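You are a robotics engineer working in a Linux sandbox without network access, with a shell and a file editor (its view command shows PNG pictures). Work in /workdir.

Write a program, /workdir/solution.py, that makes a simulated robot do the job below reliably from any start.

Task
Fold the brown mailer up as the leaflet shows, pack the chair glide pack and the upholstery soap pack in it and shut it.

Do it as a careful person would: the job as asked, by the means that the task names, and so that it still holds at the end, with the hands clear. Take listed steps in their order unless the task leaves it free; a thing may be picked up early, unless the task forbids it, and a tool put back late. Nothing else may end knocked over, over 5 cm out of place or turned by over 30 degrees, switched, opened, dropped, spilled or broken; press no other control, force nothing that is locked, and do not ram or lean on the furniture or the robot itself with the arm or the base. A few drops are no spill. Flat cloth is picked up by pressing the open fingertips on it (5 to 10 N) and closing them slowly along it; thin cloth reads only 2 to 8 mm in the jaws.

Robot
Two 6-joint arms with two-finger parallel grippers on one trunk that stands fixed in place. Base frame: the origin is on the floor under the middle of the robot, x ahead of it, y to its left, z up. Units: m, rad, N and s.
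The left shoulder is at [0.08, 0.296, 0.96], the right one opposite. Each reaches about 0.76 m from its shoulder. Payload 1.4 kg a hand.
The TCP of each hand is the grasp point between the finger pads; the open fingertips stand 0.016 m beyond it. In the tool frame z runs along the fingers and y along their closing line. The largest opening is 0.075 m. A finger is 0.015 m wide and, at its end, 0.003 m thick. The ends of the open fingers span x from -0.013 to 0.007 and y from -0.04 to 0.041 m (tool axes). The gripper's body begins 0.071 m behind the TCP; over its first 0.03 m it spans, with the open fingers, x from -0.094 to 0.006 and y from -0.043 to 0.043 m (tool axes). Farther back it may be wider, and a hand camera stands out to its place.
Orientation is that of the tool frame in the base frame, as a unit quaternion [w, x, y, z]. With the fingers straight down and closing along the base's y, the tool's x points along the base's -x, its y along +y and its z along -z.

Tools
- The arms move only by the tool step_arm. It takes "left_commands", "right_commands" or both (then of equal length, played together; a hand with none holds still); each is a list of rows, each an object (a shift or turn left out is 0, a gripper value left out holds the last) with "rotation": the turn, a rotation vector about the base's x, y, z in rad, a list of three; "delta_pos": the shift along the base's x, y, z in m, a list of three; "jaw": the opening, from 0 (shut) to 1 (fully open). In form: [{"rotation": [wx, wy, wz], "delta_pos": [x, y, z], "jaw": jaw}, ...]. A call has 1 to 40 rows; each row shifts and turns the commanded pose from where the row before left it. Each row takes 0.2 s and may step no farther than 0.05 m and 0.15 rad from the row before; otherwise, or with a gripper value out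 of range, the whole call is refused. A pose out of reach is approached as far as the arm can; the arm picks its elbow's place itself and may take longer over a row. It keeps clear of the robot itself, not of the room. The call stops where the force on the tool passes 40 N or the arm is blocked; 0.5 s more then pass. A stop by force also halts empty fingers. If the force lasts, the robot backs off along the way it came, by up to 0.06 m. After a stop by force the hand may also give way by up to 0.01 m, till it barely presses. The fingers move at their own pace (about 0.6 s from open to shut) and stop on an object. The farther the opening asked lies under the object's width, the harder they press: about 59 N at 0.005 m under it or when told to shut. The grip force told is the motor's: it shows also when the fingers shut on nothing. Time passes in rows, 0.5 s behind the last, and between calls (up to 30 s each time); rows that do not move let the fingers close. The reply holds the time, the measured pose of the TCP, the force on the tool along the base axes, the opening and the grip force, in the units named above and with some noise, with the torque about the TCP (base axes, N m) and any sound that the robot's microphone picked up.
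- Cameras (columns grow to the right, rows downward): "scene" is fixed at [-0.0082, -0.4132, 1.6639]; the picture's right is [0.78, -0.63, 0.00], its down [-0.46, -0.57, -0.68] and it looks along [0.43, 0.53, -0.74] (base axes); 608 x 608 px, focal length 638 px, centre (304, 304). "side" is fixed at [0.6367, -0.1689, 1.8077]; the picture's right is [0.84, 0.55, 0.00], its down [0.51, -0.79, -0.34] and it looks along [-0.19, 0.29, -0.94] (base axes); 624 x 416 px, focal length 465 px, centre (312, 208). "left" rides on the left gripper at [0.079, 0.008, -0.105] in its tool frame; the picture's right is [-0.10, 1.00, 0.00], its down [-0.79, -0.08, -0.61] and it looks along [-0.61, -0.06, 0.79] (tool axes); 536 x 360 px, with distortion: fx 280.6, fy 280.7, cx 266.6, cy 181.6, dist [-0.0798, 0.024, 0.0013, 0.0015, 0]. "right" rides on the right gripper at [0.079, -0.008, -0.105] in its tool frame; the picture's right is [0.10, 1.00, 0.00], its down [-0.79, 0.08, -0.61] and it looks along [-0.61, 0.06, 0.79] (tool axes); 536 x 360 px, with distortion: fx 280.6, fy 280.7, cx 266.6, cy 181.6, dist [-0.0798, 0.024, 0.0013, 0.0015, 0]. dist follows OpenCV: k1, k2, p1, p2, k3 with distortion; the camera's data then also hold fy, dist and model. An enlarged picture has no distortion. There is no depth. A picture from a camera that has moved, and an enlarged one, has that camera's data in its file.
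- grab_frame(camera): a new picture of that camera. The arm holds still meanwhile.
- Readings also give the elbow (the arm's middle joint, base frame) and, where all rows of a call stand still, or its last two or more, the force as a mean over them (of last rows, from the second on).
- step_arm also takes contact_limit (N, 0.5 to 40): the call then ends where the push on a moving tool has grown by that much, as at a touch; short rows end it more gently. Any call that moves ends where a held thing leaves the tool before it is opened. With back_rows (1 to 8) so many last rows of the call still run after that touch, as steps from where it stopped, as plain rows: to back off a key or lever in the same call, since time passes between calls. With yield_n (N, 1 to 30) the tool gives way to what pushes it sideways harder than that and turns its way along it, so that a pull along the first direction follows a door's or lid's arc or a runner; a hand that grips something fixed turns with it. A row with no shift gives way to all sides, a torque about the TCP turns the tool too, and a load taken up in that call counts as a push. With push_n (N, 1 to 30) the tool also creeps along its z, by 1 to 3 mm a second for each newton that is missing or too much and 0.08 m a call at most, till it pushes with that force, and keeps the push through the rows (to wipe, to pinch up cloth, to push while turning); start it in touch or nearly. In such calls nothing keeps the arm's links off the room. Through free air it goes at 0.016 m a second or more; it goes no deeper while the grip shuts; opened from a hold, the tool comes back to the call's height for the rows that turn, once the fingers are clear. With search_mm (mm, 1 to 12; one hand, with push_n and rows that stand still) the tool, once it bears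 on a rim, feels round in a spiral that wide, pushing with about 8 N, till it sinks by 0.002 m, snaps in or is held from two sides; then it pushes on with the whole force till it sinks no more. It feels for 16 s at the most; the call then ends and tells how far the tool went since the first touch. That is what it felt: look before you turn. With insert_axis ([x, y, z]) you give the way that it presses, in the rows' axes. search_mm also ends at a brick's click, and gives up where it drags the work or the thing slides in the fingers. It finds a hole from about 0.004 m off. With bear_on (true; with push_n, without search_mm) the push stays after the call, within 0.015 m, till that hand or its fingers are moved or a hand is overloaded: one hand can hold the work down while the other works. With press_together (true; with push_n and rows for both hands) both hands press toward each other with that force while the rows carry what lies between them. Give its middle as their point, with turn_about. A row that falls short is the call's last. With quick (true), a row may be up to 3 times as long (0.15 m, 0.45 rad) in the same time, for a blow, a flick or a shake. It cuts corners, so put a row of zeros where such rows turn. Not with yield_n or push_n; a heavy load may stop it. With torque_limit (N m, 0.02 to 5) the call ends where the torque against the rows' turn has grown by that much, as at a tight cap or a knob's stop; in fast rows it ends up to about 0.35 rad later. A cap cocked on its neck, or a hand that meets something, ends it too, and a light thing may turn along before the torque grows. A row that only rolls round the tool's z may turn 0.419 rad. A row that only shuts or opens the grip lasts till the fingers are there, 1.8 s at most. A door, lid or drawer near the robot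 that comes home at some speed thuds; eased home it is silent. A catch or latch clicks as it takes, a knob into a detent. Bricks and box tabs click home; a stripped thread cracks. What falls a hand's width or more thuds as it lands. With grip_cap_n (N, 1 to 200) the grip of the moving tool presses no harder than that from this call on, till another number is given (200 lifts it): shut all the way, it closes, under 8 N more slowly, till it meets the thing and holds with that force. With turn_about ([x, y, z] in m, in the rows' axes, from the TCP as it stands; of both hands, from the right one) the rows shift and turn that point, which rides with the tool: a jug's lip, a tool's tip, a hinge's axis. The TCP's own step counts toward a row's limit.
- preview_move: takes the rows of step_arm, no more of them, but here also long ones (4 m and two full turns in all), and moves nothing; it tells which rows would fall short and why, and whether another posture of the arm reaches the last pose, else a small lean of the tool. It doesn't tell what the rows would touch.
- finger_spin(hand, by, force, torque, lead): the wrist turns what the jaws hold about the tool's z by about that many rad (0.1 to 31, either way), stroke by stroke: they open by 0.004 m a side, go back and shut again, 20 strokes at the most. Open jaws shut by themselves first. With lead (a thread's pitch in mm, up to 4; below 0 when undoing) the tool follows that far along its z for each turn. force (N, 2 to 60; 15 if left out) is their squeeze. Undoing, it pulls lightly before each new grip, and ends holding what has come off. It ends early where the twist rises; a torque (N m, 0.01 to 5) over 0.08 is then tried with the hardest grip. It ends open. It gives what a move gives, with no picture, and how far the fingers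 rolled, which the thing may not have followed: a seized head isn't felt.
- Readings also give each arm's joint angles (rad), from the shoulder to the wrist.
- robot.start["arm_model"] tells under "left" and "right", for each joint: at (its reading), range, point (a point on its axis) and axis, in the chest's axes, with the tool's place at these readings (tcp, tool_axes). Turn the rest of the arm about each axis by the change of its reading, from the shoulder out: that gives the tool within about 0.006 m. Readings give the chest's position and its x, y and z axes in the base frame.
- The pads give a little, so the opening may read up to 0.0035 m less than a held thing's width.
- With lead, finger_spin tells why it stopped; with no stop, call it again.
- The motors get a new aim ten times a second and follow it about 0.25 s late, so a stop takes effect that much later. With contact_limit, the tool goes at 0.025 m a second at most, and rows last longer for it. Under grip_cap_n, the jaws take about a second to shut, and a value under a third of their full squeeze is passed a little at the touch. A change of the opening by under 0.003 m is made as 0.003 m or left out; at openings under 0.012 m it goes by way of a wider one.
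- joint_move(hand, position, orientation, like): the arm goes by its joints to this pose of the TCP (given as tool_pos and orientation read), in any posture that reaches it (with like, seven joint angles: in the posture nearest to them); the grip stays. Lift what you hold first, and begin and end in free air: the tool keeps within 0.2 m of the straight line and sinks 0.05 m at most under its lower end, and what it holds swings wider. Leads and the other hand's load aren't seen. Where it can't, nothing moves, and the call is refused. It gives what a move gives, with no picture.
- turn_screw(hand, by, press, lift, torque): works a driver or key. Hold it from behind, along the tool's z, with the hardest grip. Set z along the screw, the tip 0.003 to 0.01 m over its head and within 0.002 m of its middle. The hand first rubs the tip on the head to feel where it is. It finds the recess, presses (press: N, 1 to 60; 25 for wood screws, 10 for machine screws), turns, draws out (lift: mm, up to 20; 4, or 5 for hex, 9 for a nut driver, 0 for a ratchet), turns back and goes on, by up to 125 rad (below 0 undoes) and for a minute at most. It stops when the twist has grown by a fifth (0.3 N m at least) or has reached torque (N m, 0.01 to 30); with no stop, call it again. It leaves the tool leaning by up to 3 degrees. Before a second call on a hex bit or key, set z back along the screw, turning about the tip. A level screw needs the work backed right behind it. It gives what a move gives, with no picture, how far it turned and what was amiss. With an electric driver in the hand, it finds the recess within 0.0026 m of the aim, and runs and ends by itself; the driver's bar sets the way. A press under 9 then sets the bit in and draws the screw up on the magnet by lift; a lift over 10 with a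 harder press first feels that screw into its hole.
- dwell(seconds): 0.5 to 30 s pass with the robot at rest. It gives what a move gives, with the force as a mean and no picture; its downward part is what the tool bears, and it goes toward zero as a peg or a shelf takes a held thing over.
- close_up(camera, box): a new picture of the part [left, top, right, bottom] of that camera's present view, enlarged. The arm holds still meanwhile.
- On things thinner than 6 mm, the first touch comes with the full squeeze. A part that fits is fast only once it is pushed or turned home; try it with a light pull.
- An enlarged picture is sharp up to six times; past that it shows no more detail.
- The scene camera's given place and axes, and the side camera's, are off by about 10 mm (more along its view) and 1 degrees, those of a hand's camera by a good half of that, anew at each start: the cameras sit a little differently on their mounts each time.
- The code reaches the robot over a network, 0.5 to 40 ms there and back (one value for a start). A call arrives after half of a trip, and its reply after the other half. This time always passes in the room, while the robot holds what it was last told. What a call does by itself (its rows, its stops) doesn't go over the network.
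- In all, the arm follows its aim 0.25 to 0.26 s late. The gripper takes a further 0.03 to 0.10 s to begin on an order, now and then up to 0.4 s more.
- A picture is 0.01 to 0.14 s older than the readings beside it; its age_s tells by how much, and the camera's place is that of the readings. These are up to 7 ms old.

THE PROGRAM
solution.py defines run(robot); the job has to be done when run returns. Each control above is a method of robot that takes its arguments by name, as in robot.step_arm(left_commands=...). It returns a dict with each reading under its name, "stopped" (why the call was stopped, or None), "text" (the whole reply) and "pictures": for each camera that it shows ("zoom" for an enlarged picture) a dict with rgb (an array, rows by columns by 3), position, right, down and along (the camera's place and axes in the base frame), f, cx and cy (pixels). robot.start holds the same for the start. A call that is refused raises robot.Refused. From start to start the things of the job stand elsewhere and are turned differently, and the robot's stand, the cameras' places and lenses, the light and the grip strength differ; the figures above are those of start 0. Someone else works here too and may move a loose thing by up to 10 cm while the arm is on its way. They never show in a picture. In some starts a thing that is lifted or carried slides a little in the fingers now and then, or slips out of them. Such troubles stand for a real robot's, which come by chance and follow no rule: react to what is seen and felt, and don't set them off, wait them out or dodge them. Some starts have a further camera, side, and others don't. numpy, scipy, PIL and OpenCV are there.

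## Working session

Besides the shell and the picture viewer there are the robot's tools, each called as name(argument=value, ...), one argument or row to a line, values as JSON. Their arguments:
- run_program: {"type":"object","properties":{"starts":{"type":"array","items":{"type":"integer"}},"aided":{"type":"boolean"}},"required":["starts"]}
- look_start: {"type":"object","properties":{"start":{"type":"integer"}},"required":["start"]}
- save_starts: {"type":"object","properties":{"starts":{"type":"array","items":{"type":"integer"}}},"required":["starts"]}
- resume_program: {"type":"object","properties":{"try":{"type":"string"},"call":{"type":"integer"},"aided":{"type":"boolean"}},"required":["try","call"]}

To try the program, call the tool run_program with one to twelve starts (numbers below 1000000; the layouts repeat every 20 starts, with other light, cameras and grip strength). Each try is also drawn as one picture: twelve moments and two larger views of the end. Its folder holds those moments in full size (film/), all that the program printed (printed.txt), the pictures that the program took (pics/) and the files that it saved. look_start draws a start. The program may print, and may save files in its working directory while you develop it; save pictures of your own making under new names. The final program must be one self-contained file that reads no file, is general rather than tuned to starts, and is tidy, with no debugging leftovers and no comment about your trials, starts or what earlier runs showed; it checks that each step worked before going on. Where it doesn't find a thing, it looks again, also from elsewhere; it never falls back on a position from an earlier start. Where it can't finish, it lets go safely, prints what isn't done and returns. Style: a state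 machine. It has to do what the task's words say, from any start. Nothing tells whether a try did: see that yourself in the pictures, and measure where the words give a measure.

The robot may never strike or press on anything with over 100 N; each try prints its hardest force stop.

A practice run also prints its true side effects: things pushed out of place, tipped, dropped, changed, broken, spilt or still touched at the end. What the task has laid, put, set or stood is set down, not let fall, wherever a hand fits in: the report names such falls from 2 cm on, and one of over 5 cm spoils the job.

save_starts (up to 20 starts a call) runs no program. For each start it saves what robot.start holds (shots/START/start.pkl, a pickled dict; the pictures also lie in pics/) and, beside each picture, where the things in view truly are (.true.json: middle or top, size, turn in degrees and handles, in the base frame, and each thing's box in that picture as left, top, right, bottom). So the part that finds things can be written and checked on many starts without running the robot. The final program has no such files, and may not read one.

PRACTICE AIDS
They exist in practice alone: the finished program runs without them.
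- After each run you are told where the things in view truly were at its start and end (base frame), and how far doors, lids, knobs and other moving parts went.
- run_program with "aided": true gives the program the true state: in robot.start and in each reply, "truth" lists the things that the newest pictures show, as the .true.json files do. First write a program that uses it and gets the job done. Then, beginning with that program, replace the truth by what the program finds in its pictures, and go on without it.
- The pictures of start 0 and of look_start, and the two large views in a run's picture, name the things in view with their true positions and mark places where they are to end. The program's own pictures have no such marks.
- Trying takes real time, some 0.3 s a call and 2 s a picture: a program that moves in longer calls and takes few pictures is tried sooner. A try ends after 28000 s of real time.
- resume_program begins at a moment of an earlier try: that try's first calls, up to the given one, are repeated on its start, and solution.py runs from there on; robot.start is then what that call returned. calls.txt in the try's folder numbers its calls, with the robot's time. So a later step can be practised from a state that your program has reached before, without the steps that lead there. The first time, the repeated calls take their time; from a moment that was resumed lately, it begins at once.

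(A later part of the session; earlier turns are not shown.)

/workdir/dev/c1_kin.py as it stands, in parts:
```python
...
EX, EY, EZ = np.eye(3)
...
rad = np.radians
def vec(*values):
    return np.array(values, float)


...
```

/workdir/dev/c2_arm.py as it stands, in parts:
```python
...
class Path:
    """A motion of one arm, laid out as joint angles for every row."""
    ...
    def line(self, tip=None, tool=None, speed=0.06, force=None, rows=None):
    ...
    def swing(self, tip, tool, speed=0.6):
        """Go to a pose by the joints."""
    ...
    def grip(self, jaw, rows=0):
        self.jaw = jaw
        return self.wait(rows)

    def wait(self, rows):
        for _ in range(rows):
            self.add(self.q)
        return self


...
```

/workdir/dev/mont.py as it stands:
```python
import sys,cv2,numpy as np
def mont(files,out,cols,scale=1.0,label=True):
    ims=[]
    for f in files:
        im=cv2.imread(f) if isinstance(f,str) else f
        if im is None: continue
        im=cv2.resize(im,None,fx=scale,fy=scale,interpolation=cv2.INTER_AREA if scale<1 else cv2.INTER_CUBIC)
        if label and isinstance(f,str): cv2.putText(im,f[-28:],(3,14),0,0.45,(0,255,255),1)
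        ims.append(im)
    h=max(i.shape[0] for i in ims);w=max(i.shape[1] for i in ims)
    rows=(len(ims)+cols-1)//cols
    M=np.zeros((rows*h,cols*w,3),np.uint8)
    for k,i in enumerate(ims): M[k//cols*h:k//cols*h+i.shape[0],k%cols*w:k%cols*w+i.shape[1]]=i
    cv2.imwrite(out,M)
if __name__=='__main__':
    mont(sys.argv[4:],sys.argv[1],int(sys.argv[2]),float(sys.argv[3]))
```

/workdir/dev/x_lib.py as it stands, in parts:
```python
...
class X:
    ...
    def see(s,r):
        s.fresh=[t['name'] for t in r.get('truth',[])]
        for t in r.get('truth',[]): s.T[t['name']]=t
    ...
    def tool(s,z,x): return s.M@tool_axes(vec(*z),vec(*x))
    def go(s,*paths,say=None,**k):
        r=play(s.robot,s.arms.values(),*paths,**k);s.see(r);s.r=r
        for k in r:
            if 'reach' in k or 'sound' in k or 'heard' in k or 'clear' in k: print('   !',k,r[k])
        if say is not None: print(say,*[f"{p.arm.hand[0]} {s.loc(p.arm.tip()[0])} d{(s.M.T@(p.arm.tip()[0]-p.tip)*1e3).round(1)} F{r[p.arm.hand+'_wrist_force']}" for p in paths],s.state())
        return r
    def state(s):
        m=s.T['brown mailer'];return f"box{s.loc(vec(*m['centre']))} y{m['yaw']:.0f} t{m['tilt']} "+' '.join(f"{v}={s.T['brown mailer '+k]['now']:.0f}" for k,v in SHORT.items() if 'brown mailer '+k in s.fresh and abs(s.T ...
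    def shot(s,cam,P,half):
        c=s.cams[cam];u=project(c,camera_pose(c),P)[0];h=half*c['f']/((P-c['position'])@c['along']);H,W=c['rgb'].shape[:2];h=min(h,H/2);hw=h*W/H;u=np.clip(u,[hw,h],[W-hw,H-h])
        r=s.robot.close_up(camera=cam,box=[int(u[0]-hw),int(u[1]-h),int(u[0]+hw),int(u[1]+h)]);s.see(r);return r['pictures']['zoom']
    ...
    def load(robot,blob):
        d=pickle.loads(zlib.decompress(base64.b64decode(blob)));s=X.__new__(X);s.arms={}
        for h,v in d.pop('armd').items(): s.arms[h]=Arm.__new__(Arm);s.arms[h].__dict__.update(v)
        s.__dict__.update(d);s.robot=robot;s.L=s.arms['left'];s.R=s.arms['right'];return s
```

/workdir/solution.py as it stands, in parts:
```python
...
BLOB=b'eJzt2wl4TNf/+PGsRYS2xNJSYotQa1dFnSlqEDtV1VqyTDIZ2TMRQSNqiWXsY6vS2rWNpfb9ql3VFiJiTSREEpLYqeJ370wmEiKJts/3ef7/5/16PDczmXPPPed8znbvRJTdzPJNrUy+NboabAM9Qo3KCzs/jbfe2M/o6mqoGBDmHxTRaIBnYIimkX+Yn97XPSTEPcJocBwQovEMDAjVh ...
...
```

```bash
cd /workdir; ls; ls dev runs; cat dev/build.py; cat dev/c1_kin.py dev/c0_cam.py dev/c2_arm.py
```

```text
dev
pics
runs
shots
solution.py
start0
v
dev:
base.py
build.py
c0_cam.py
c1_kin.py
c2_arm.py
e1.py
e2.py
e3.py
k0.py
m.sh
mont.py
res9.pkl
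stats.py
t.py
t2.py
t3.py
vis0.py
x_lib.py

runs:
002_start15
003_start9
004_start9
005_start9
006_start9
007_start9
008_start9
009_start9
010_start9
011_start9
012_start9
import sys,base64,zlib,glob,os
d='/workdir/dev/'
s=''.join(open(d+f).read() for f in('c1_kin.py','c0_cam.py','c2_arm.py','x_lib.py'))
if len(sys.argv)>2: s+='BLOB=%r\n'%base64.b64encode(zlib.compress(open(glob.glob('/workdir/runs/'+sys.argv[2])[0],'rb').read()))
open('/workdir/solution.py','w').write(s+open(d+sys.argv[1]).read())
compile(open('/workdir/solution.py').read(),'s','exec')
import cv2
import numpy as np
from scipy.ndimage import map_coordinates
from scipy.spatial.transform import Rotation

# ---------------------------------------------------------------- geometry

HALF_PI = np.pi / 2
EX, EY, EZ = np.eye(3)
DOWN = np.diag([-1.0, 1.0, -1.0])
rad = np.radians


def vec(*values):
    return np.array(values, float)


def unit(v):
    return np.asarray(v, float) / np.linalg.norm(v)


def turn(rotvec):
    return cv2.Rodrigues(np.asarray(rotvec, float))[0]


def turn_of(matrix):
    return Rotation.from_matrix(matrix).as_rotvec()


def rot_x(a):
    c, s = np.cos(a), np.sin(a)
    return np.array([[1, 0, 0], [0, c, -s], [0, s, c]])


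def rot_y(a):
    c, s = np.cos(a), np.sin(a)
    return np.array([[c, 0, s], [0, 1, 0], [-s, 0, c]])


def rot_z(a):
    c, s = np.cos(a), np.sin(a)
    return np.array([[c, -s, 0], [s, c, 0], [0, 0, 1]])


def from_quaternion(q):
    return Rotation.from_quat([q[1], q[2], q[3], q[0]]).as_matrix()


def wrap(angle):
    return (angle + np.pi) % (2 * np.pi) - np.pi


# -------------------------------------------------------------- kinematics

SIDE = {"left": 1, "right": -1}
Q_LOW = vec(-2.583, -1.536, 0.035, -1.536, 0.035, -2.059)
Q_HIGH = vec(3.019, 2.059, 3.054, 1.536, 3.107, 2.059)
Q_MIDDLE = vec(0, 0.8, HALF_PI, 0.6, HALF_PI, 0)
WRIST_TO_TCP = vec(0.044, 0, 0.1663)
UPPER_ARM, FOREARM, WRIST_DROP = 0.264, vec(0.245, 0, 0.06), 0.074


def arm_root(hand):
    return vec(0.06, 0.3 * SIDE[hand], 0.96)


def chain(hand, q):
    """A point on each joint's axis, the axes, and the pose of the tool."""
    s = SIDE[hand]
    r1 = rot_z(-s * q[0])
    p1 = arm_root(hand)
    p2 = p1 + 0.02 * r1[:, 0]
    p3 = p2 + UPPER_ARM * (r1 @ rot_y(q[1]))[:, 2]
    p4 = p3 + r1 @ rot_y(q[1] + q[2] - HALF_PI) @ FOREARM
    r4 = r1 @ rot_y(q[1] + q[2] + q[3] - np.pi)
    wrist = p4 - WRIST_DROP * r4[:, 2]
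    r5 = r4 @ rot_x(s * (q[4] - HALF_PI))
    tool = r5 @ rot_z(s * q[5]) @ DOWN
    points = np.array([p1, p2, p3, p4, wrist, wrist])
    axes = np.array([-s * EZ, r1[:, 1], r1[:, 1], r1[:, 1], s * r4[:, 0], s * r5[:, 2]])
    return points, axes, wrist + tool @ WRIST_TO_TCP, tool


def inverse(hand, p, tool):
    """The joint angles for a pose of the tool, or None if it is too far."""
    s = SIDE[hand]
    w = p - tool @ WRIST_TO_TCP - arm_root(hand)
    azimuth = np.arctan2(w[1], w[0])
    m = rot_z(-azimuth) @ tool @ DOWN
    pitch = np.arctan2(m[0, 2], m[2, 2])
    r = np.hypot(w[0], w[1]) - 0.02 + WRIST_DROP * np.sin(pitch)
    z = w[2] + WRIST_DROP * np.cos(pitch)
    lower = np.linalg.norm(FOREARM)
    bend = (r * r + z * z - UPPER_ARM ** 2 - lower ** 2) / (2 * UPPER_ARM * lower)
    if abs(bend) > 1:
        return None
    bend = np.arccos(bend)
    q2 = np.arctan2(r, z) - np.arctan2(lower * np.sin(bend), UPPER_ARM + lower * np.cos(bend))
    q3 = bend + np.arctan2(FOREARM[2], FOREARM[0])
    q5 = HALF_PI + s * np.arcsin(np.clip(-m[1, 2], -1, 1))
    return vec(-s * azimuth, q2, q3, pitch - q2 - q3 + np.pi, q5, s * np.arctan2(m[1, 0], m[1, 1]))


def joint_margin(q):
    """How far the joints are from their ends and from a stretched elbow."""
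    if q is None:
        return -1.0
    return min((q - Q_LOW).min(), (Q_HIGH - q).min(), (q[2] - 0.4) / 2)


def gravity_torques(hand, q):
    points, axes, _, tool = chain(hand, q)
    centres = np.vstack([(points[1:4] + points[2:5]) / 2, points[4], points[4] + 0.07 * tool[:, 2]])
    weights = 9.81 * vec(1.47, 0.98, 0.47, 0.4, 0.7)
    torques = np.zeros(6)
    for j in range(1, 6):
        lever = weights[j - 1:] @ (centres[j - 1:] - points[j])
        torques[j] = lever[0] * axes[j, 1] - lever[1] * axes[j, 0]
    return torques


# ---------------------------------------------------------------- cameras


def camera_pose(picture):
    u, _, v = np.linalg.svd(np.column_stack([picture["right"], picture["down"], picture["along"]]))
    return u @ v, np.array(picture["position"], float)


def project(picture, pose, points):
    d = (np.atleast_2d(points) - pose[1]) @ pose[0]
    depth = np.maximum(d[:, 2], 1e-3)
    x, y = d[:, 0] / depth, d[:, 1] / depth
    if "dist" in picture:
        k1, k2, p1, p2 = picture["dist"][:4]
        r2 = np.minimum(x * x + y * y, 2.5)
        g = 1 + k1 * r2 + k2 * r2 * r2
        x, y = x * g + 2 * p1 * x * y + p2 * (r2 + 2 * x * x), y * g + p1 * (r2 + 2 * y * y) + 2 * p2 * x * y
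    return np.column_stack([x * picture["f"] + picture["cx"], y * picture.get("fy", picture["f"]) + picture["cy"]])


# ------------------------------------------------------------------- arms

ROW_TIME = 0.2
STIFFNESS = vec(80, 80, 80, 10, 10, 10)
TIP = vec(-0.002, 0, 0.016)

# What sets the true hand apart from its reading, and how large each part may be.
ERROR_SPREAD = np.concatenate([
    [0.012] * 3, [0.015] * 3,                    # shift and turn of the arm's foot
    [0.012, 0.015, 0.015, 0.04, 0.04, 0.015],    # joint offsets
    [0, 0.001, 0.002, 0.01, 0.01, 0],            # sag per N m
    [0.001] * 6,                                 # backlash
    [0.006] * 6,                                 # scale of the joint readings
    [0.005] * 3, [0.01] * 3]) + 1e-6             # shift and turn of the hand camera
ERROR_MEAN = np.zeros(36)
ERROR_MEAN[18:24] = -0.0015


class Unfinished(Exception):
    """A step that cannot be done or did not work."""


class Arm:
    """One arm: its calibration, its friction and the pose that it was last told."""

    def __init__(self, hand, reply):
        self.hand = hand
        self.errors = ERROR_MEAN.copy()
        self.friction = vec(0.004, 0.022, 0.018, 0.015, 0.011, 0.011)
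        self.read(reply)
        self.q = self.measured.copy()
        self.way = np.zeros(6)
        self.trim = np.zeros(6)
        self.force = np.zeros(3)
        self.jaw = min(1.0, self.width / 0.075)
        self.told = vec(*reply[hand + "_tool_pos"]), from_quaternion(reply[hand + "_orientation"])
        picture = reply["pictures"][hand]
        axes, place = camera_pose(picture)
        self.mount = self.told[1].T @ axes, self.told[1].T @ (place - self.told[0])

    def read(self, reply):
        self.measured = vec(*reply[self.hand + "_joint angles"])[[0, 1, 3, 4, 5, 6]]
        self.width = reply[self.hand + "_gripper_width"]

    def pose_at(self, q, way=0.0, errors=None, gravity=None):
        """The true pose of the tool at these joint readings."""
        e = self.errors if errors is None else errors
        gravity = gravity_torques(self.hand, q) if gravity is None else gravity
        true_q = q + e[6:12] + e[12:18] * gravity + e[18:24] * way + e[24:30] * (q - Q_MIDDLE)
        p, tool = chain(self.hand, true_q)[2:]
        root, lean = arm_root(self.hand), turn(e[3:6])
        return root + e[:3] + lean @ (p - root), lean @ tool

    def camera_at(self, q, way=0.0, errors=None, gravity=None):
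        e = self.errors if errors is None else errors
        p, tool = self.pose_at(q, way, e, gravity)
        return tool @ turn(e[33:36]) @ self.mount[0], p + tool @ (self.mount[1] + e[30:33])

    def tip(self, planned=False):
        """Where the middle between the fingertips is, and the tool's axes."""
        p, tool = self.pose_at(self.q) if planned else self.pose_at(self.measured, self.way)
        return p + tool @ TIP, tool

    def joints_for(self, tip, tool):
        """The joint readings that put the fingertips there, or None."""
        p = tip - tool @ TIP
        aim_p, aim_tool = p, tool
        q = inverse(self.hand, p, tool)
        if q is None:
            aim_p = p + 0.03 * unit(arm_root(self.hand) - p)
        for _ in range(4):
            q = inverse(self.hand, aim_p, aim_tool)
            if q is None:
                return None
            got_p, got_tool = self.pose_at(q)
            aim_p, aim_tool = aim_p + p - got_p, tool @ got_tool.T @ aim_tool
        return q

    def row_to(self, q, jaw, force):
        """The rows that take the joints on to q and push with that force."""
        self.way = np.clip(self.way + (q - self.q) / 0.0015, -1, 1)
        self.q, self.jaw, self.force = q, jaw, force
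        points, axes, p, tool = chain(self.hand, q)
        torque = np.cross(axes, p + tool @ TIP - points) @ force
        aim = q + self.way * (self.friction - self.errors[18:24]) + self.trim + torque / STIFFNESS
        aim = np.clip(aim, Q_LOW + 0.012, Q_HIGH - 0.012)
        p, tool = chain(self.hand, aim)[2:]
        step = np.r_[p - self.told[0], turn_of(tool @ self.told[1].T)]
        self.told = p, tool
        return step


class Path:
    """A motion of one arm, laid out as joint angles for every row."""

    def __init__(self, arm):
        self.arm = arm
        self.rows = []
        self.q, self.jaw, self.force = arm.q, arm.jaw, arm.force
        self.tip, self.tool = arm.tip(planned=True)

    def add(self, q, force=None):
        self.q = q
        self.force = self.force if force is None else force
        self.rows.append((q, self.jaw, self.force))

    def line(self, tip=None, tool=None, speed=0.06, force=None, rows=None):
        tip = self.tip if tip is None else tip
        tool = self.tool if tool is None else tool
        start_force = self.force
        force = start_force if force is None else np.asarray(force, float)
        rotation = turn_of(tool @ self.tool.T)
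        length = max(np.linalg.norm(tip - self.tip), 0.15 * np.linalg.norm(rotation))
        count = rows or max(1, int(np.ceil(length / (speed * ROW_TIME))))
        for f in np.arange(1, count + 1) / count:
            q = self.arm.joints_for(self.tip + f * (tip - self.tip), turn(f * rotation) @ self.tool)
            if joint_margin(q) < -0.02:
                raise Unfinished(f"a place is out of the {self.arm.hand} hand's reach: {tip} {q}")
            self.add(q, start_force + f * (force - start_force))
        self.tip, self.tool = tip, tool
        return self

    def swing(self, tip, tool, speed=0.6):
        """Go to a pose by the joints."""
        q = self.arm.joints_for(tip, tool)
        if joint_margin(q) < -0.02:
            raise Unfinished(f"a place is out of the {self.arm.hand} hand's reach: {tip} {q}")
        start = self.q
        count = int(np.abs((q - start) * [1.5, 1.5, 1.3, 1, 1, 0.7]).max() / (speed * ROW_TIME)) + 2
        for f in np.arange(1, count + 1) / count:
            self.add(start + (q - start) * (0.6 * f + 0.4 * f * f * (3 - 2 * f)))
        self.tip, self.tool = tip, tool
        return self

    def grip(self, jaw, rows=0):
        self.jaw = jaw
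        return self.wait(rows)

    def wait(self, rows):
        for _ in range(rows):
            self.add(self.q)
        return self


def play(robot, arms, *paths, **options):
    """Run the paths of one or both arms together."""
    count = max(len(path.rows) for path in paths)
    commands = {path.arm.hand + "_commands": [] for path in paths}
    for path in paths:
        path.wait(count - len(path.rows))
    for k in range(count):
        steps = [path.arm.row_to(*path.rows[k]) for path in paths]
        parts = 1 + int(max(max(np.linalg.norm(s[:3]) / 0.049, np.linalg.norm(s[3:]) / 0.148) for s in steps))
        for path, step in zip(paths, steps):
            row = {"delta_pos": (step[:3] / parts).tolist(), "rotation": (step[3:] / parts).tolist(),
                   "jaw": float(path.arm.jaw)}
            commands[path.arm.hand + "_commands"] += [row] * parts
    total = len(next(iter(commands.values())))
    for first in range(0, total, 40):
        reply = robot.step_arm(**{name: rows[first:first + 40] for name, rows in commands.items()}, **options)
        for arm in arms:
            arm.read(reply)
        if reply["stopped"]:
            raise Unfinished("a motion was stopped: " + reply["stopped"])
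    return reply
```

```bash
cd /workdir; cat dev/x_lib.py; cat dev/e1.py dev/e2.py; cat dev/m.sh
```

```text
# ---- experiment helpers
import pickle,base64,zlib,time
np.set_printoptions(precision=4,suppress=True,linewidth=200)
EAR=[(90.3,59.5),(137.7,59.5),(141.9,63.5),(141.9,101.2),(116.9,115.2),(90.3,117)]
WING=[(82.5+53.2*t,122+46.6*t*t) for t in np.linspace(0,1,7)]+[(135.7,204),(82.5,222.8)]
TUCK=[(57.2+20*np.cos(a),266+20*np.sin(a)) for a in np.linspace(0,HALF_PI,5)]
half=[(0,-108),(5.5,-109.5),(9.5,-113.5),(11,-119),(90.3,-119)]+[(u,-v) for u,v in EAR[::-1]]+[(93.3,-56.5),(98,-57.8),(156.3,-57.8),(156.3,-53.9),(223,-50.6),(223,50.6),(156.3,53.9),(156.3,57.8),(98,57.8),(93.3,56.5)]+EAR+[(90.3,119.4),(82.5,119.4)]+WING+[(82.5,229.5),(77.2,229.5)]+TUCK
OUT=np.array(half+[(-u,v) for u,v in half[::-1][:-1]])/1e3
SLOTS=[np.array([(u-2.2,v-11.7),(u-2.2,v+11.7),(u+2.2,v+11.7),(u+2.2,v-11.7)])/1e3 for u in(-86.3,86.3) for v in(-29.7,29.7)]
def samples(polys,step=0.004):
    P=[];N=[];I=[];k=0
    for poly in polys:
        for a,b in zip(poly,np.roll(poly,-1,0)):
            L=np.linalg.norm(b-a);k+=1
            if L<0.004: continue
            n=max(1,int((L-0.003)/step));t=(np.arange(n)+.5)/n
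            d=(b-a)/L
            for s in t: P.append(a+d*(0.0015+s*(L-0.003)));N.append([d[1],-d[0]]);I.append(k)
    P=np.array(P);N=np.array(N);return np.c_[P,0*P[:,0]],np.c_[N,0*N[:,0]],np.array(I)
def brown(rgb):
    f=rgb.astype('f4');g=cv2.GaussianBlur(f,(0,0),1.5)+4
    lr=np.log(g[...,0]/g[...,2]);lg=np.log(g[...,1]/g[...,2])
    n=np.percentile(lr,25);k=np.abs(lr-n)<0.08;n=np.median(lr[k]);m=np.median(lg[k])
    a=lr-n;b=lg-m
    mask=(a>0.25)&(b>0.35*a)&(b<0.85*a)&(a<0.9)
    return f[...,0]*0.7+f[...,1]*0.3-0.0*f[...,2],mask
def fit(c,Rc,t,P,N,valid,sched=(30,30,20,20,12,8,5,3,3,2,2),dbg=None):
    F,mask=brown(c['rgb']);mk=cv2.GaussianBlur(mask.astype('f4'),(0,0),1.0);Fs=cv2.GaussianBlur(F,(0,0),0.6)
    for L in sched:
        u=project(c,(Rc,t),P);T=np.cross(N,[0,0,1]);tt=project(c,(Rc,t),P+T*1e-4)-u;n0=project(c,(Rc,t),P+N*1e-4)-u
        n=np.c_[tt[:,1],-tt[:,0]];n/=np.linalg.norm(n,axis=1)[:,None]+1e-12;n*=np.sign((n*n0).sum(1))[:,None]
        s=np.arange(-L-1,L+1.01,0.5);X=u[:,None]+s[None,:,None]*n[:,None]
        sm=lambda im,o=1:map_coordinates(im,[X[...,1]-.5,X[...,0]-.5],order=o,mode='constant')
        V=sm(valid.astype('f4'))>0.99
        I=sm(mk if L>3 else Fs);g=(I[:,:-2]-I[:,2:])*V[:,:-2]*V[:,2:]
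        if L>3: g=g*np.exp(-(s[1:-1]/L)**2*.5)
        j=np.clip(g.argmax(1),1,g.shape[1]-2);i=np.arange(len(j));a,b,d=g[i,j-1],g[i,j],g[i,j+1]
        r=s[1:-1][j]+0.5*np.clip(0.5*(a-d)/(a-2*b+d-1e-9),-1,1)
        good=(b>(0.15 if L>3 else 6))&(b>=a)&(b>=d)&(a!=0)&(d!=0)
        J=np.zeros((len(P),6))
        for k in range(6):
            e=np.zeros(6);e[k]=1e-5;J[:,k]=((project(c,(turn(e[3:])@Rc,t+e[:3]),P)-u)*n).sum(1)/1e-5
        x=np.zeros(6);sig=max(0.4,L/5)
        for _ in range(6):
            w=good/(1+((r-J@x)/sig)**2)/sig**2;A=J.T@(J*w[:,None]);x=np.linalg.solve(A+np.diag([1/.003**2]*3+[1/.02**2]*3)*(1 if L>3 else 0.01),J.T@(w*r))
        Rc=turn(x[3:])@Rc;t=t+x[:3];r=r-J@x
    if dbg is not None:
        im=cv2.resize(c['rgb'][...,::-1],None,fx=2,fy=2,interpolation=cv2.INTER_CUBIC)
        for p,k in zip(project(c,(Rc,t),P),good): cv2.circle(im,(int(np.clip(p[0]*2,-9,9999)),int(np.clip(p[1]*2,-9,9999))),1,(0,255,0) if k else (0,0,255),-1)
        dbg.append(im)
    return Rc,t,A,r,good,n,w
FING=np.array([[(.005,0,.016),(-.008,0,.016),(.005,.002,.016),(-.008,.002,.016),(.007,.008,-.013),(-.036,.008,-.013),(-.036,0,-.013),(.007,0,-.013)],
 [(.007,.008,-.013),(-.036,.008,-.013),(-.036,0,-.013),(.007,0,-.013),(.008,.022,-.058),(-.085,.022,-.05),(-.085,0,-.05),(.008,0,-.058)]])
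def hand_mask(arm,pic,grow=13):
    m=np.zeros(pic['rgb'].shape[:2],'u1');e=arm.errors;pose=(turn(e[33:36])@arm.mount[0],arm.mount[1]+e[30:33])
    for s in(1,-1):
        for F in FING: cv2.fillConvexPoly(m,cv2.convexHull(project(pic,pose,(F+[0,arm.width/2,0])*[1,s,1]).astype('i4')),1)
    B=np.array([(x,y,z) for x in(.008,-.09) for y in(-.062,.062) for z in(-.056,-.075)])
    cv2.fillConvexPoly(m,cv2.convexHull(project(pic,pose,B).astype('i4')),1)
    return cv2.dilate(m,np.ones((grow,grow)))==0
def tool_axes(z,x):
    z=unit(z);x=unit(x-z*(np.array(x)@z));return np.column_stack([x,np.cross(z,x),z])
SHORT={'front wall':'F','back wall':'B','lid':'L','tuck flap':'T','left front ear':'lfe','right front ear':'rfe','left back ear':'lbe','right back ear':'rbe','left outer wall':'lo','right outer wall':'ro','left wall top':'lt','right wall top':'rt','left inner wall':'li','right inner wall':'ri','left lid wing':'lw','right lid wing':'rw'}
class X:
    def __init__(s,robot):
        s.robot=robot;s.arms={h:Arm(h,robot.start) for h in SIDE};s.L=s.arms['left'];s.R=s.arms['right'];s.obs={h:[] for h in SIDE};s.T={};s.see(robot.start);s.cams={c:p for c,p in robot.start['pictures'].items() if c not in SIDE};s.calls=0
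        s.pose()
    def see(s,r):
        s.fresh=[t['name'] for t in r.get('truth',[])]
        for t in r.get('truth',[]): s.T[t['name']]=t
    def pose(s):
        m=s.T['brown mailer'];s.C=vec(*m['centre'][:2],0.74);s.M=rot_z(rad(m['yaw']))
    def W(s,u,v,z): return s.C+s.M@vec(u,v,z)/1e3
    def loc(s,p): return (s.M.T@(p-s.C)*1e3).round(1)
    def tool(s,z,x): return s.M@tool_axes(vec(*z),vec(*x))
    def go(s,*paths,say=None,**k):
        r=play(s.robot,s.arms.values(),*paths,**k);s.see(r);s.r=r
        for k in r:
            if 'reach' in k or 'sound' in k or 'heard' in k or 'clear' in k: print('   !',k,r[k])
        if say is not None: print(say,*[f"{p.arm.hand[0]} {s.loc(p.arm.tip()[0])} d{(s.M.T@(p.arm.tip()[0]-p.tip)*1e3).round(1)} F{r[p.arm.hand+'_wrist_force']}" for p in paths],s.state())
        return r
    def state(s):
        m=s.T['brown mailer'];return f"box{s.loc(vec(*m['centre']))} y{m['yaw']:.0f} t{m['tilt']} "+' '.join(f"{v}={s.T['brown mailer '+k]['now']:.0f}" for k,v in SHORT.items() if 'brown mailer '+k in s.fresh and abs(s.T['brown mailer '+k]['now'])>=1)
    def shot(s,cam,P,half):
        c=s.cams[cam];u=project(c,camera_pose(c),P)[0];h=half*c['f']/((P-c['position'])@c['along']);H,W=c['rgb'].shape[:2];h=min(h,H/2);hw=h*W/H;u=np.clip(u,[hw,h],[W-hw,H-h])
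        r=s.robot.close_up(camera=cam,box=[int(u[0]-hw),int(u[1]-h),int(u[0]+hw),int(u[1]+h)]);s.see(r);return r['pictures']['zoom']
    def learn(s,a,q0):
        k=np.abs(a.q-q0)>0.05;aim=a.way*(a.friction-a.errors[18:24]);got=(a.q+aim-a.measured)*a.way
        a.friction[k]+=0.3*(got-a.friction)[k]
    def calibrate(s,h,n=8):
        a=s.arms[h];rng=np.random.default_rng(1);P0,N0,_=samples([OUT]+SLOTS);P=s.W(0,0,3)+P0@s.M.T;N=N0@s.M.T;cand=[]
        while len(cand)<150:
            tilt=rng.uniform(0,0.8);az=rng.uniform(-np.pi,np.pi);R=turn([tilt*np.cos(az),tilt*np.sin(az),0])@rot_z(rng.uniform(-2.2,2.2)+(0 if h=='left' else 1))@DOWN
            cam=R@[0.079,0,-0.105];d=R@[-0.3,0,0.95]
            if d[2]>-0.6: continue
            z=rng.uniform(0.81,0.9);aim=s.W(rng.uniform(-80,80),rng.uniform(-30,100),0);p=aim+d*(z+cam[2]-aim[2])/d[2]-cam;q=inverse(h,p,R);w=p-R@WRIST_TO_TCP
            if joint_margin(q)<0.12 or p[1]>0.33 or (p+cam)[0]<0.22 or (p+cam)[2]<0.84 or p[0]>s.C[0]+0.15 or w[1]>0.36 or w[0]<0.23 or w[0]>s.C[0]+0.18: continue
            cand.append((q,p,R))
        Q=np.array([c[0] for c in cand]);pick=[int(np.abs(Q-a.q).sum(1).argmin())]
        while len(pick)<n: pick.append(int(np.min([np.linalg.norm((Q-Q[i])*[1,1,1,1,1,.6],axis=1) for i in pick],0).argmax()))
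        while pick:
            i=min(pick,key=lambda i:np.abs(Q[i]-a.q).max());pick.remove(i);q,p,R=cand[i];q0=a.q
            s.go(Path(a).grip(0).swing(p+R@TIP,R).wait(4));s.learn(a,q0)
            pic=s.robot.grab_frame(camera=h)['pictures'][h];R0,t0=a.camera_at(a.measured,a.way)
            Rc,t,A,r,good,_,_=fit(pic,R0,t0,P,N,hand_mask(a,pic))
            if good.sum()>100 and np.median(np.abs(r[good]))<0.3: s.obs[h].append((a.measured,a.way,Rc,t,gravity_torques(h,a.measured)));s.solve(a)
            else: print('bad view',good.sum())
        print(h,'cal rms',s.solve(a),'fric',a.friction*1e3,'\n',(a.errors*1e3).round(1))
    def solve(s,a):
        def f(e):
            o=[]
            for q,w,Rc,t,g in s.obs[a.hand]:
                R,p=a.camera_at(q,w,e,g);d=turn_of(Rc@R.T);o+=[(t-p+np.cross(d,R[:,2]*0.15))/0.0005,d/0.002]
            return np.concatenate(o+[(e-ERROR_MEAN)/ERROR_SPREAD])
        for _ in range(2):
            e=a.errors;r=f(e);J=np.array([(f(e+d*1e-6)-r)/1e-6 for d in np.eye(36)]).T;a.errors=e-np.linalg.lstsq(J,r,rcond=None)[0]
        return f(a.errors)[:-36].std().round(2)
    def save(s,name):
        d={k:v for k,v in s.__dict__.items() if k not in('robot','r','L','R','arms')};d['armd']={h:a.__dict__ for h,a in s.arms.items()}
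        d['cams']={c:dict(p,rgb=np.zeros(p['rgb'].shape[:2],bool)) for c,p in s.cams.items()}
        pickle.dump(d,open(name+'.state','wb'));s.robot.dwell(seconds=0.5);print('saved',name)
    @staticmethod
    def load(robot,blob):
        d=pickle.loads(zlib.decompress(base64.b64decode(blob)));s=X.__new__(X);s.arms={}
        for h,v in d.pop('armd').items(): s.arms[h]=Arm.__new__(Arm);s.arms[h].__dict__.update(v)
        s.__dict__.update(d);s.robot=robot;s.L=s.arms['left'];s.R=s.arms['right'];return s
def run(robot):
    x=X(robot);L,R=x.L,x.R
    x.calibrate('left')
    x.go(Path(L).swing(vec(0.3,0.3,0.92),DOWN))
    x.go(Path(R).swing(vec(0.35,-0.1,0.92),rot_z(0.6)@DOWN))
    x.calibrate('right',7)
    x.go(Path(R).swing(vec(0.35,-0.15,0.92),rot_z(0.6)@DOWN))
    t=x.tool((0,0,-1),(0,-1,0))
    x.go(Path(L).swing(x.W(0,0,60),t).wait(3),say='above')
    x.go(Path(L).line(x.W(0,0,10),speed=0.03).wait(3),say='near')
    x.shot('scene',x.W(0,0,50),0.08)
    x.go(Path(L).line(x.W(0,0,3),speed=0.02).wait(3),say='at')
    for f in(3,6,10,15,0):
        x.go(Path(L).line(force=[0,0,-f],rows=3).wait(3),say=f'f{f}')
    x.go(Path(L).line(x.W(0,0,60)).wait(2),say='up')
    x.shot('side',x.W(0,60,0),0.27)
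    x.save('cal')
def run(robot):
    x=X.load(robot,BLOB);L,R=x.L,x.R
    tr=x.tool((-.42,.15,-0.9),(0.3,-1,0))
    x.go(Path(R).swing(x.W(75,0,60),tr).line(x.W(75,0,3)).line(force=[0,0,-14],rows=3).wait(2),say='hold')
    for u,jaw,al,push in((-45,.6,15,3),(-45,.6,30,2),(-45,.6,10,5)):
        print('---',jaw,al,push);x.pose()
        a=rad(al);tl=x.tool((0,np.sin(a),-np.cos(a)),(-1,0,0));off=x.M@vec(0,np.cos(a),np.sin(a))*(jaw*0.0375)+EZ*0.002*np.sin(a)
        W=lambda u,v,z:x.W(u,v,z)+off
        x.go(Path(L).grip(jaw).line(W(u,-124,30),tl,speed=.15,force=[0,0,0]).line(W(u,-123,8)).line(W(u,-123,1),speed=.015).wait(2),say='down')
        x.go(Path(L).line(W(u,-120,0),force=x.M@[0,push,-1.5],rows=6).wait(3),say='in')
        robot.close_up(camera='left',box=[90,100,440,280])
        for z in(1,3,6,10):
            x.go(Path(L).line(W(u,-120,z),force=x.M@[0,push,0],rows=3).wait(2),say=f'lift {z}')
            if x.loc(L.tip()[0]-off)[2]>5: break
        robot.close_up(camera='left',box=[90,100,440,280])
        x.go(Path(L).line(W(u,-124,30),force=[0,0,0]))
        if x.T['brown mailer front wall']['now']>3: break
    print(x.state())
#!/bin/bash
# m.sh run cols scale [from] : montage of the run's zoom pictures
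d=$(ls -d /workdir/runs/$1*|head -1); cd $d/pics
f=$(for i in *.png; do n=$((10#${i%%_*})); if [ $n -ge ${4:-1} ] && [ $n -le ${5:-99999} ]; then echo $i; fi; done)
python3 /workdir/dev/mont.py /workdir/v/a.png $2 $3 $f; echo $f
```

```bash
cd /workdir; ls start0 start0/pics runs/012_start9 runs/012_start9/pics; cat runs/012_start9/printed.txt | tail -30; python3 -c "
import json
d=json.load(open('shots/9/pics/000_side.true.json'))
for t in d['things']: print(t)
"
```

```text
runs/012_start9:
calls.txt
film
film.png
pics
printed.txt
solution.py

runs/012_start9/pics:
068_zoom.json
068_zoom.png
072_zoom.json
072_zoom.png
077_zoom.json
077_zoom.png
079_zoom.json
079_zoom.png
084_zoom.json
084_zoom.png
088_zoom.json
088_zoom.png

start0:
pics

start0/pics:
000_left.json
000_left.png
000_right.json
000_right.png
000_scene.json
000_scene.png
000_side.json
000_side.png
hold r [78.9 -5.9  1.4] d[ 3.9 -5.9 -1.6] F[-3.4, -4.1, 18.4] box[0. 0. 1.] y-90 t0 
--- 0.6 15 3
down l [ -45.9 -102.7    7.1] d[-0.9 -1.4 -0.3] F[0.9, -0.5, 3.3] box[0. 0. 1.] y-90 t0 
in l [-44.4 -97.9   6.3] d[ 0.6  0.3 -0. ] F[-7.9, 0.5, 4.3] box[0. 0. 1.] y-90 t0 
lift 1 l [-44.2 -96.5   8.2] d[0.8 1.8 0.8] F[-2.7, 0.0, -5.1] box[0. 0. 1.] y-90 t0 
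lift 3 l [-44.3 -96.8   9.5] d[0.7 1.5 0.2] F[-3.7, 0.2, -4.6] box[0. 0. 1.] y-90 t0 F=2
lift 6 l [-37.1 -77.9  22.2] d[ 7.9 20.4  9.9] F[-0.1, -0.7, -2.7] box[0. 0. 1.] y-90 t0 
--- 0.6 30 2
down l [ -47.  -107.2   12.1] d[-2.  -3.7 -1.1] F[0.3, 0.4, 3.9] box[0. 0. 1.] y-90 t0 
in l [ -45.  -100.6   12.2] d[-0.  -0.1 -0. ] F[-4.6, -0.8, 3.6] box[0. 0. 1.] y-90 t0 
lift 1 l [-40.7 -91.6  20.7] d[4.3 8.9 7.4] F[-0.1, -1.2, -4.1] box[0. 0. 1.] y-90 t0 
--- 0.6 10 5
down l [ -45.5 -103.4    5.8] d[-0.5 -2.6  0.5] F[0.2, -0.8, 3.5] box[0. 0. 1.] y-90 t0 
in l [-44.8 -96.4   5.1] d[0.2 1.4 0.8] F[-9.9, 0.8, 3.7] box[0. 0. 1.] y-90 t0 
lift 1 l [-44.6 -95.2   6.4] d[0.4 2.7 1.1] F[-5.2, -1.3, -5.2] box[0. 0. 1.] y-90 t0 F=1
lift 3 l [-44.7 -95.4   7.6] d[0.3 2.5 0.4] F[-4.8, -1.1, -5.3] box[0. 0. 1.] y-90 t0 F=2
lift 6 l [-44.6 -95.3  10. ] d[ 0.4  2.6 -0.3] F[-3.3, -0.2, -6.8] box[0. 0. 1.] y-90 t0 F=4
box[0. 0. 1.] y-91 t0 
{'name': 'brown mailer', 'centre': [0.471, 0.198, 0.742], 'size': [0.186, 0.113, 0.003], 'yaw': -90.0, 'tilt': 0, 'foot_top_z': [0.74, 0.743], 'box': [237, 235, 326, 310]}
{'name': 'chair glide pack', 'centre': [0.703, -0.254, 0.749], 'size': [0.085, 0.05, 0.019], 'yaw': -159.0, 'tilt': 0, 'foot_top_z': [0.74, 0.759], 'box': [381, 102, 419, 137]}
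{'name': 'brown mailer inside', 'top': [0.475, 0.198, 0.743], 'size': [0.142, 0.086], 'yaw': -90.0}
{'name': 'upholstery soap pack', 'centre': [0.686, -0.116, 0.749], 'size': [0.075, 0.045, 0.018], 'yaw': -6.0, 'tilt': 0, 'foot_top_z': [0.74, 0.758], 'box': [343, 130, 370, 162]}
{'name': 'green cloth', 'centre': [0.403, 0.527, 0.763], 'corners': [[0.464, 0.447, 0.756], [0.495, 0.652, 0.745], [0.441, 0.654, 0.765], [0.333, 0.481, 0.747]], 'top_z': 0.801, 'own_corners': [[0.314, 0.554, 0.742], [0.399, 0.488, 0.741], [0.333, 0.481, 0.747], [0.495, 0.652, 0.745]], 'lies_open': 0.22, 'box': [100, 319, 196, 381]}
{'name': 'brown mailer left front ear', 'centre': [0.385, 0.313, 0.742], 'handles': [[0.389, 0.332, 0.742]], 'moves': 'turns', 'axis': [1.0, 0.0, 0.0], 'pivot': [0.382, 0.288, 0.742], 'now': -0.0, 'shut_open': [90.0, 0.0], 'box': [237, 311, 266, 338]}
{'name': 'brown mailer left inner wall', 'centre': [0.472, 0.392, 0.741], 'handles': [[0.472, 0.415, 0.741]], 'moves': 'turns', 'axis': [1.0, 0.0, 0.0], 'pivot': [0.471, 0.361, 0.742], 'now': 0.0, 'shut_open': [90.0, 0.0], 'box': [188, 281, 228, 332]}
{'name': 'white tray', 'centre': [0.435, -0.235, 0.752], 'size': [0.215, 0.215, 0.025], 'yaw': -90.0, 'tilt': 0, 'foot_top_z': [0.74, 0.765], 'box': [388, 157, 504, 266]}
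{'name': 'brown mailer left wall top', 'centre': [0.471, 0.357, 0.742], 'moves': 'turns', 'axis': [1.0, 0.0, 0.0], 'pivot': [0.471, 0.354, 0.742], 'now': 0.0, 'shut_open': [90.0, 0.0], 'box': [211, 280, 230, 321]}
{'name': 'teal lint roller', 'centre': [0.55, 0.455, 0.832], 'size': [0.068, 0.068, 0.184], 'yaw': -90.0, 'tilt': 0, 'foot_top_z': [0.74, 0.923], 'box': [138, 271, 185, 302]}
{'name': 'brown mailer left outer wall', 'centre': [0.471, 0.323, 0.742], 'moves': 'turns', 'axis': [1.0, 0.0, 0.0], 'pivot': [0.471, 0.291, 0.742], 'now': -0.0, 'shut_open': [90.0, 0.0], 'box': [213, 267, 255, 322]}
{'name': 'sticky roll', 'centre': [0.55, 0.555, 0.79], 'size': [0.048, 0.048, 0.1], 'yaw': -90.0, 'tilt': 0, 'foot_top_z': [0.74, 0.84], 'box': [104, 292, 142, 316]}
{'name': 'brown mailer front wall', 'centre': [0.383, 0.198, 0.742], 'moves': 'turns', 'axis': [0.0, 1.0, 0.0], 'pivot': [0.414, 0.198, 0.742], 'now': 0.0, 'shut_open': [90.0, 0.0], 'box': [256, 277, 336, 334]}
{'name': 'brown mailer left back ear', 'centre': [0.558, 0.312, 0.742], 'handles': [[0.554, 0.332, 0.742]], 'moves': 'turns', 'axis': [1.0, 0.0, 0.0], 'pivot': [0.56, 0.287, 0.742], 'now': 0.0, 'shut_open': [90.0, 0.0], 'box': [212, 245, 237, 274]}
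{'name': 'clear cover', 'centre': [0.635, 0.525, 0.8], 'size': [0.055, 0.055, 0.12], 'yaw': -90.0, 'tilt': 0, 'foot_top_z': [0.74, 0.86], 'box': [99, 249, 144, 280]}
```

View /workdir/start0/pics/000_side.png

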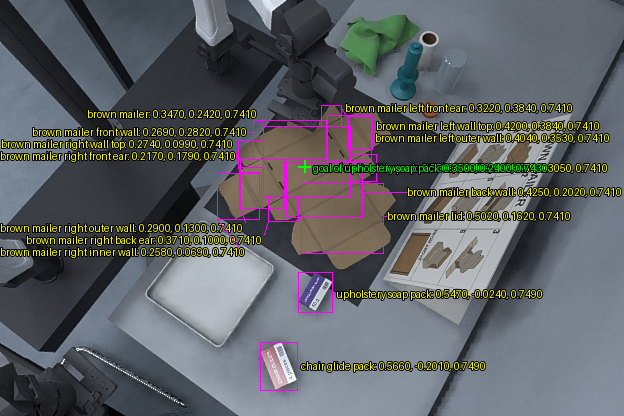

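View /workdir/start0/pics/000_scene.png

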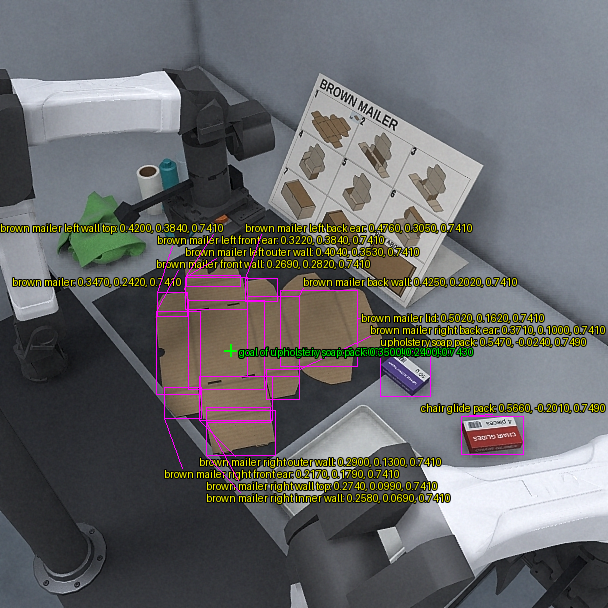

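```bash
cd /workdir/dev; cat > e4.py <<'EOF'
def run(robot):
    x=X.load(robot,BLOB);L,R=x.L,x.R
    tr=x.tool((-.42,.15,-0.9),(0.3,-1,0))
    x.go(Path(R).swing(x.W(75,30,60),tr).line(x.W(75,30,3)).line(force=[0,0,-14],rows=3).wait(2),say='hold')
    u,jaw,al,push=-45,.6,8,5
    a=rad(al);tl=x.tool((0,np.sin(a),-np.cos(a)),(-1,0,0));off=x.M@vec(0,np.cos(a),np.sin(a))*(jaw*0.0375)+EZ*0.002*np.sin(a)
    W=lambda u,v,z:x.W(u,v,z)+off
    x.go(Path(L).grip(jaw).line(W(u,-124,30),tl,speed=.15,force=[0,0,0]).line(W(u,-123,8)).line(W(u,-123,1),speed=.015).wait(2),say='down')
    x.go(Path(L).line(W(u,-120,0),force=x.M@[0,push,-1.5],rows=6).wait(3),say='in')
    for v,z,f in((-120,3,5),(-119.5,7,4.5),(-118,12,3.5),(-116,16,2),(-110,16,1),(-100,16,0),(-85,18,0),(-70,20,0),(-62,25,0)):
        x.go(Path(L).line(W(u,v,z),force=x.M@[0,f,0],rows=3).wait(2),say=f'lift {v} {z}')
    robot.close_up(camera='left',box=[0,0,536,360])
    x.go(Path(L).line(W(u,-85,40)).line(W(u,-100,75)).wait(3),say='free')
    tl=x.tool((0,.5,-.85),(-1,0,0))
    x.go(Path(L).grip(0).line(x.W(u,-130,70),tl).line(x.W(u,-120,15)),say='behind')
    last=60
    for th in(90,105,120,135,150):
        p=Path(L)
        arc=lambda t,r=50:x.W(u,-56.5-r*np.cos(rad(t))-4*np.sin(rad(t)),1.5+r*np.sin(rad(t))-4*np.cos(rad(t)))
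        for t in np.arange(30,th+1,15): p.line(arc(t))
        x.go(p.wait(2),say=f'to {th}')
        p=Path(L)
        for t in np.arange(th-15,29,-15): p.line(arc(t))
        x.go(p.wait(2),say=f'   back')
    x.see(robot.dwell(seconds=30));print(x.state())
    x.shot('side',x.W(0,0,0),0.2)
EOF
python3 build.py e4.py '005*/cal.state'
```

```text
(no output)
```

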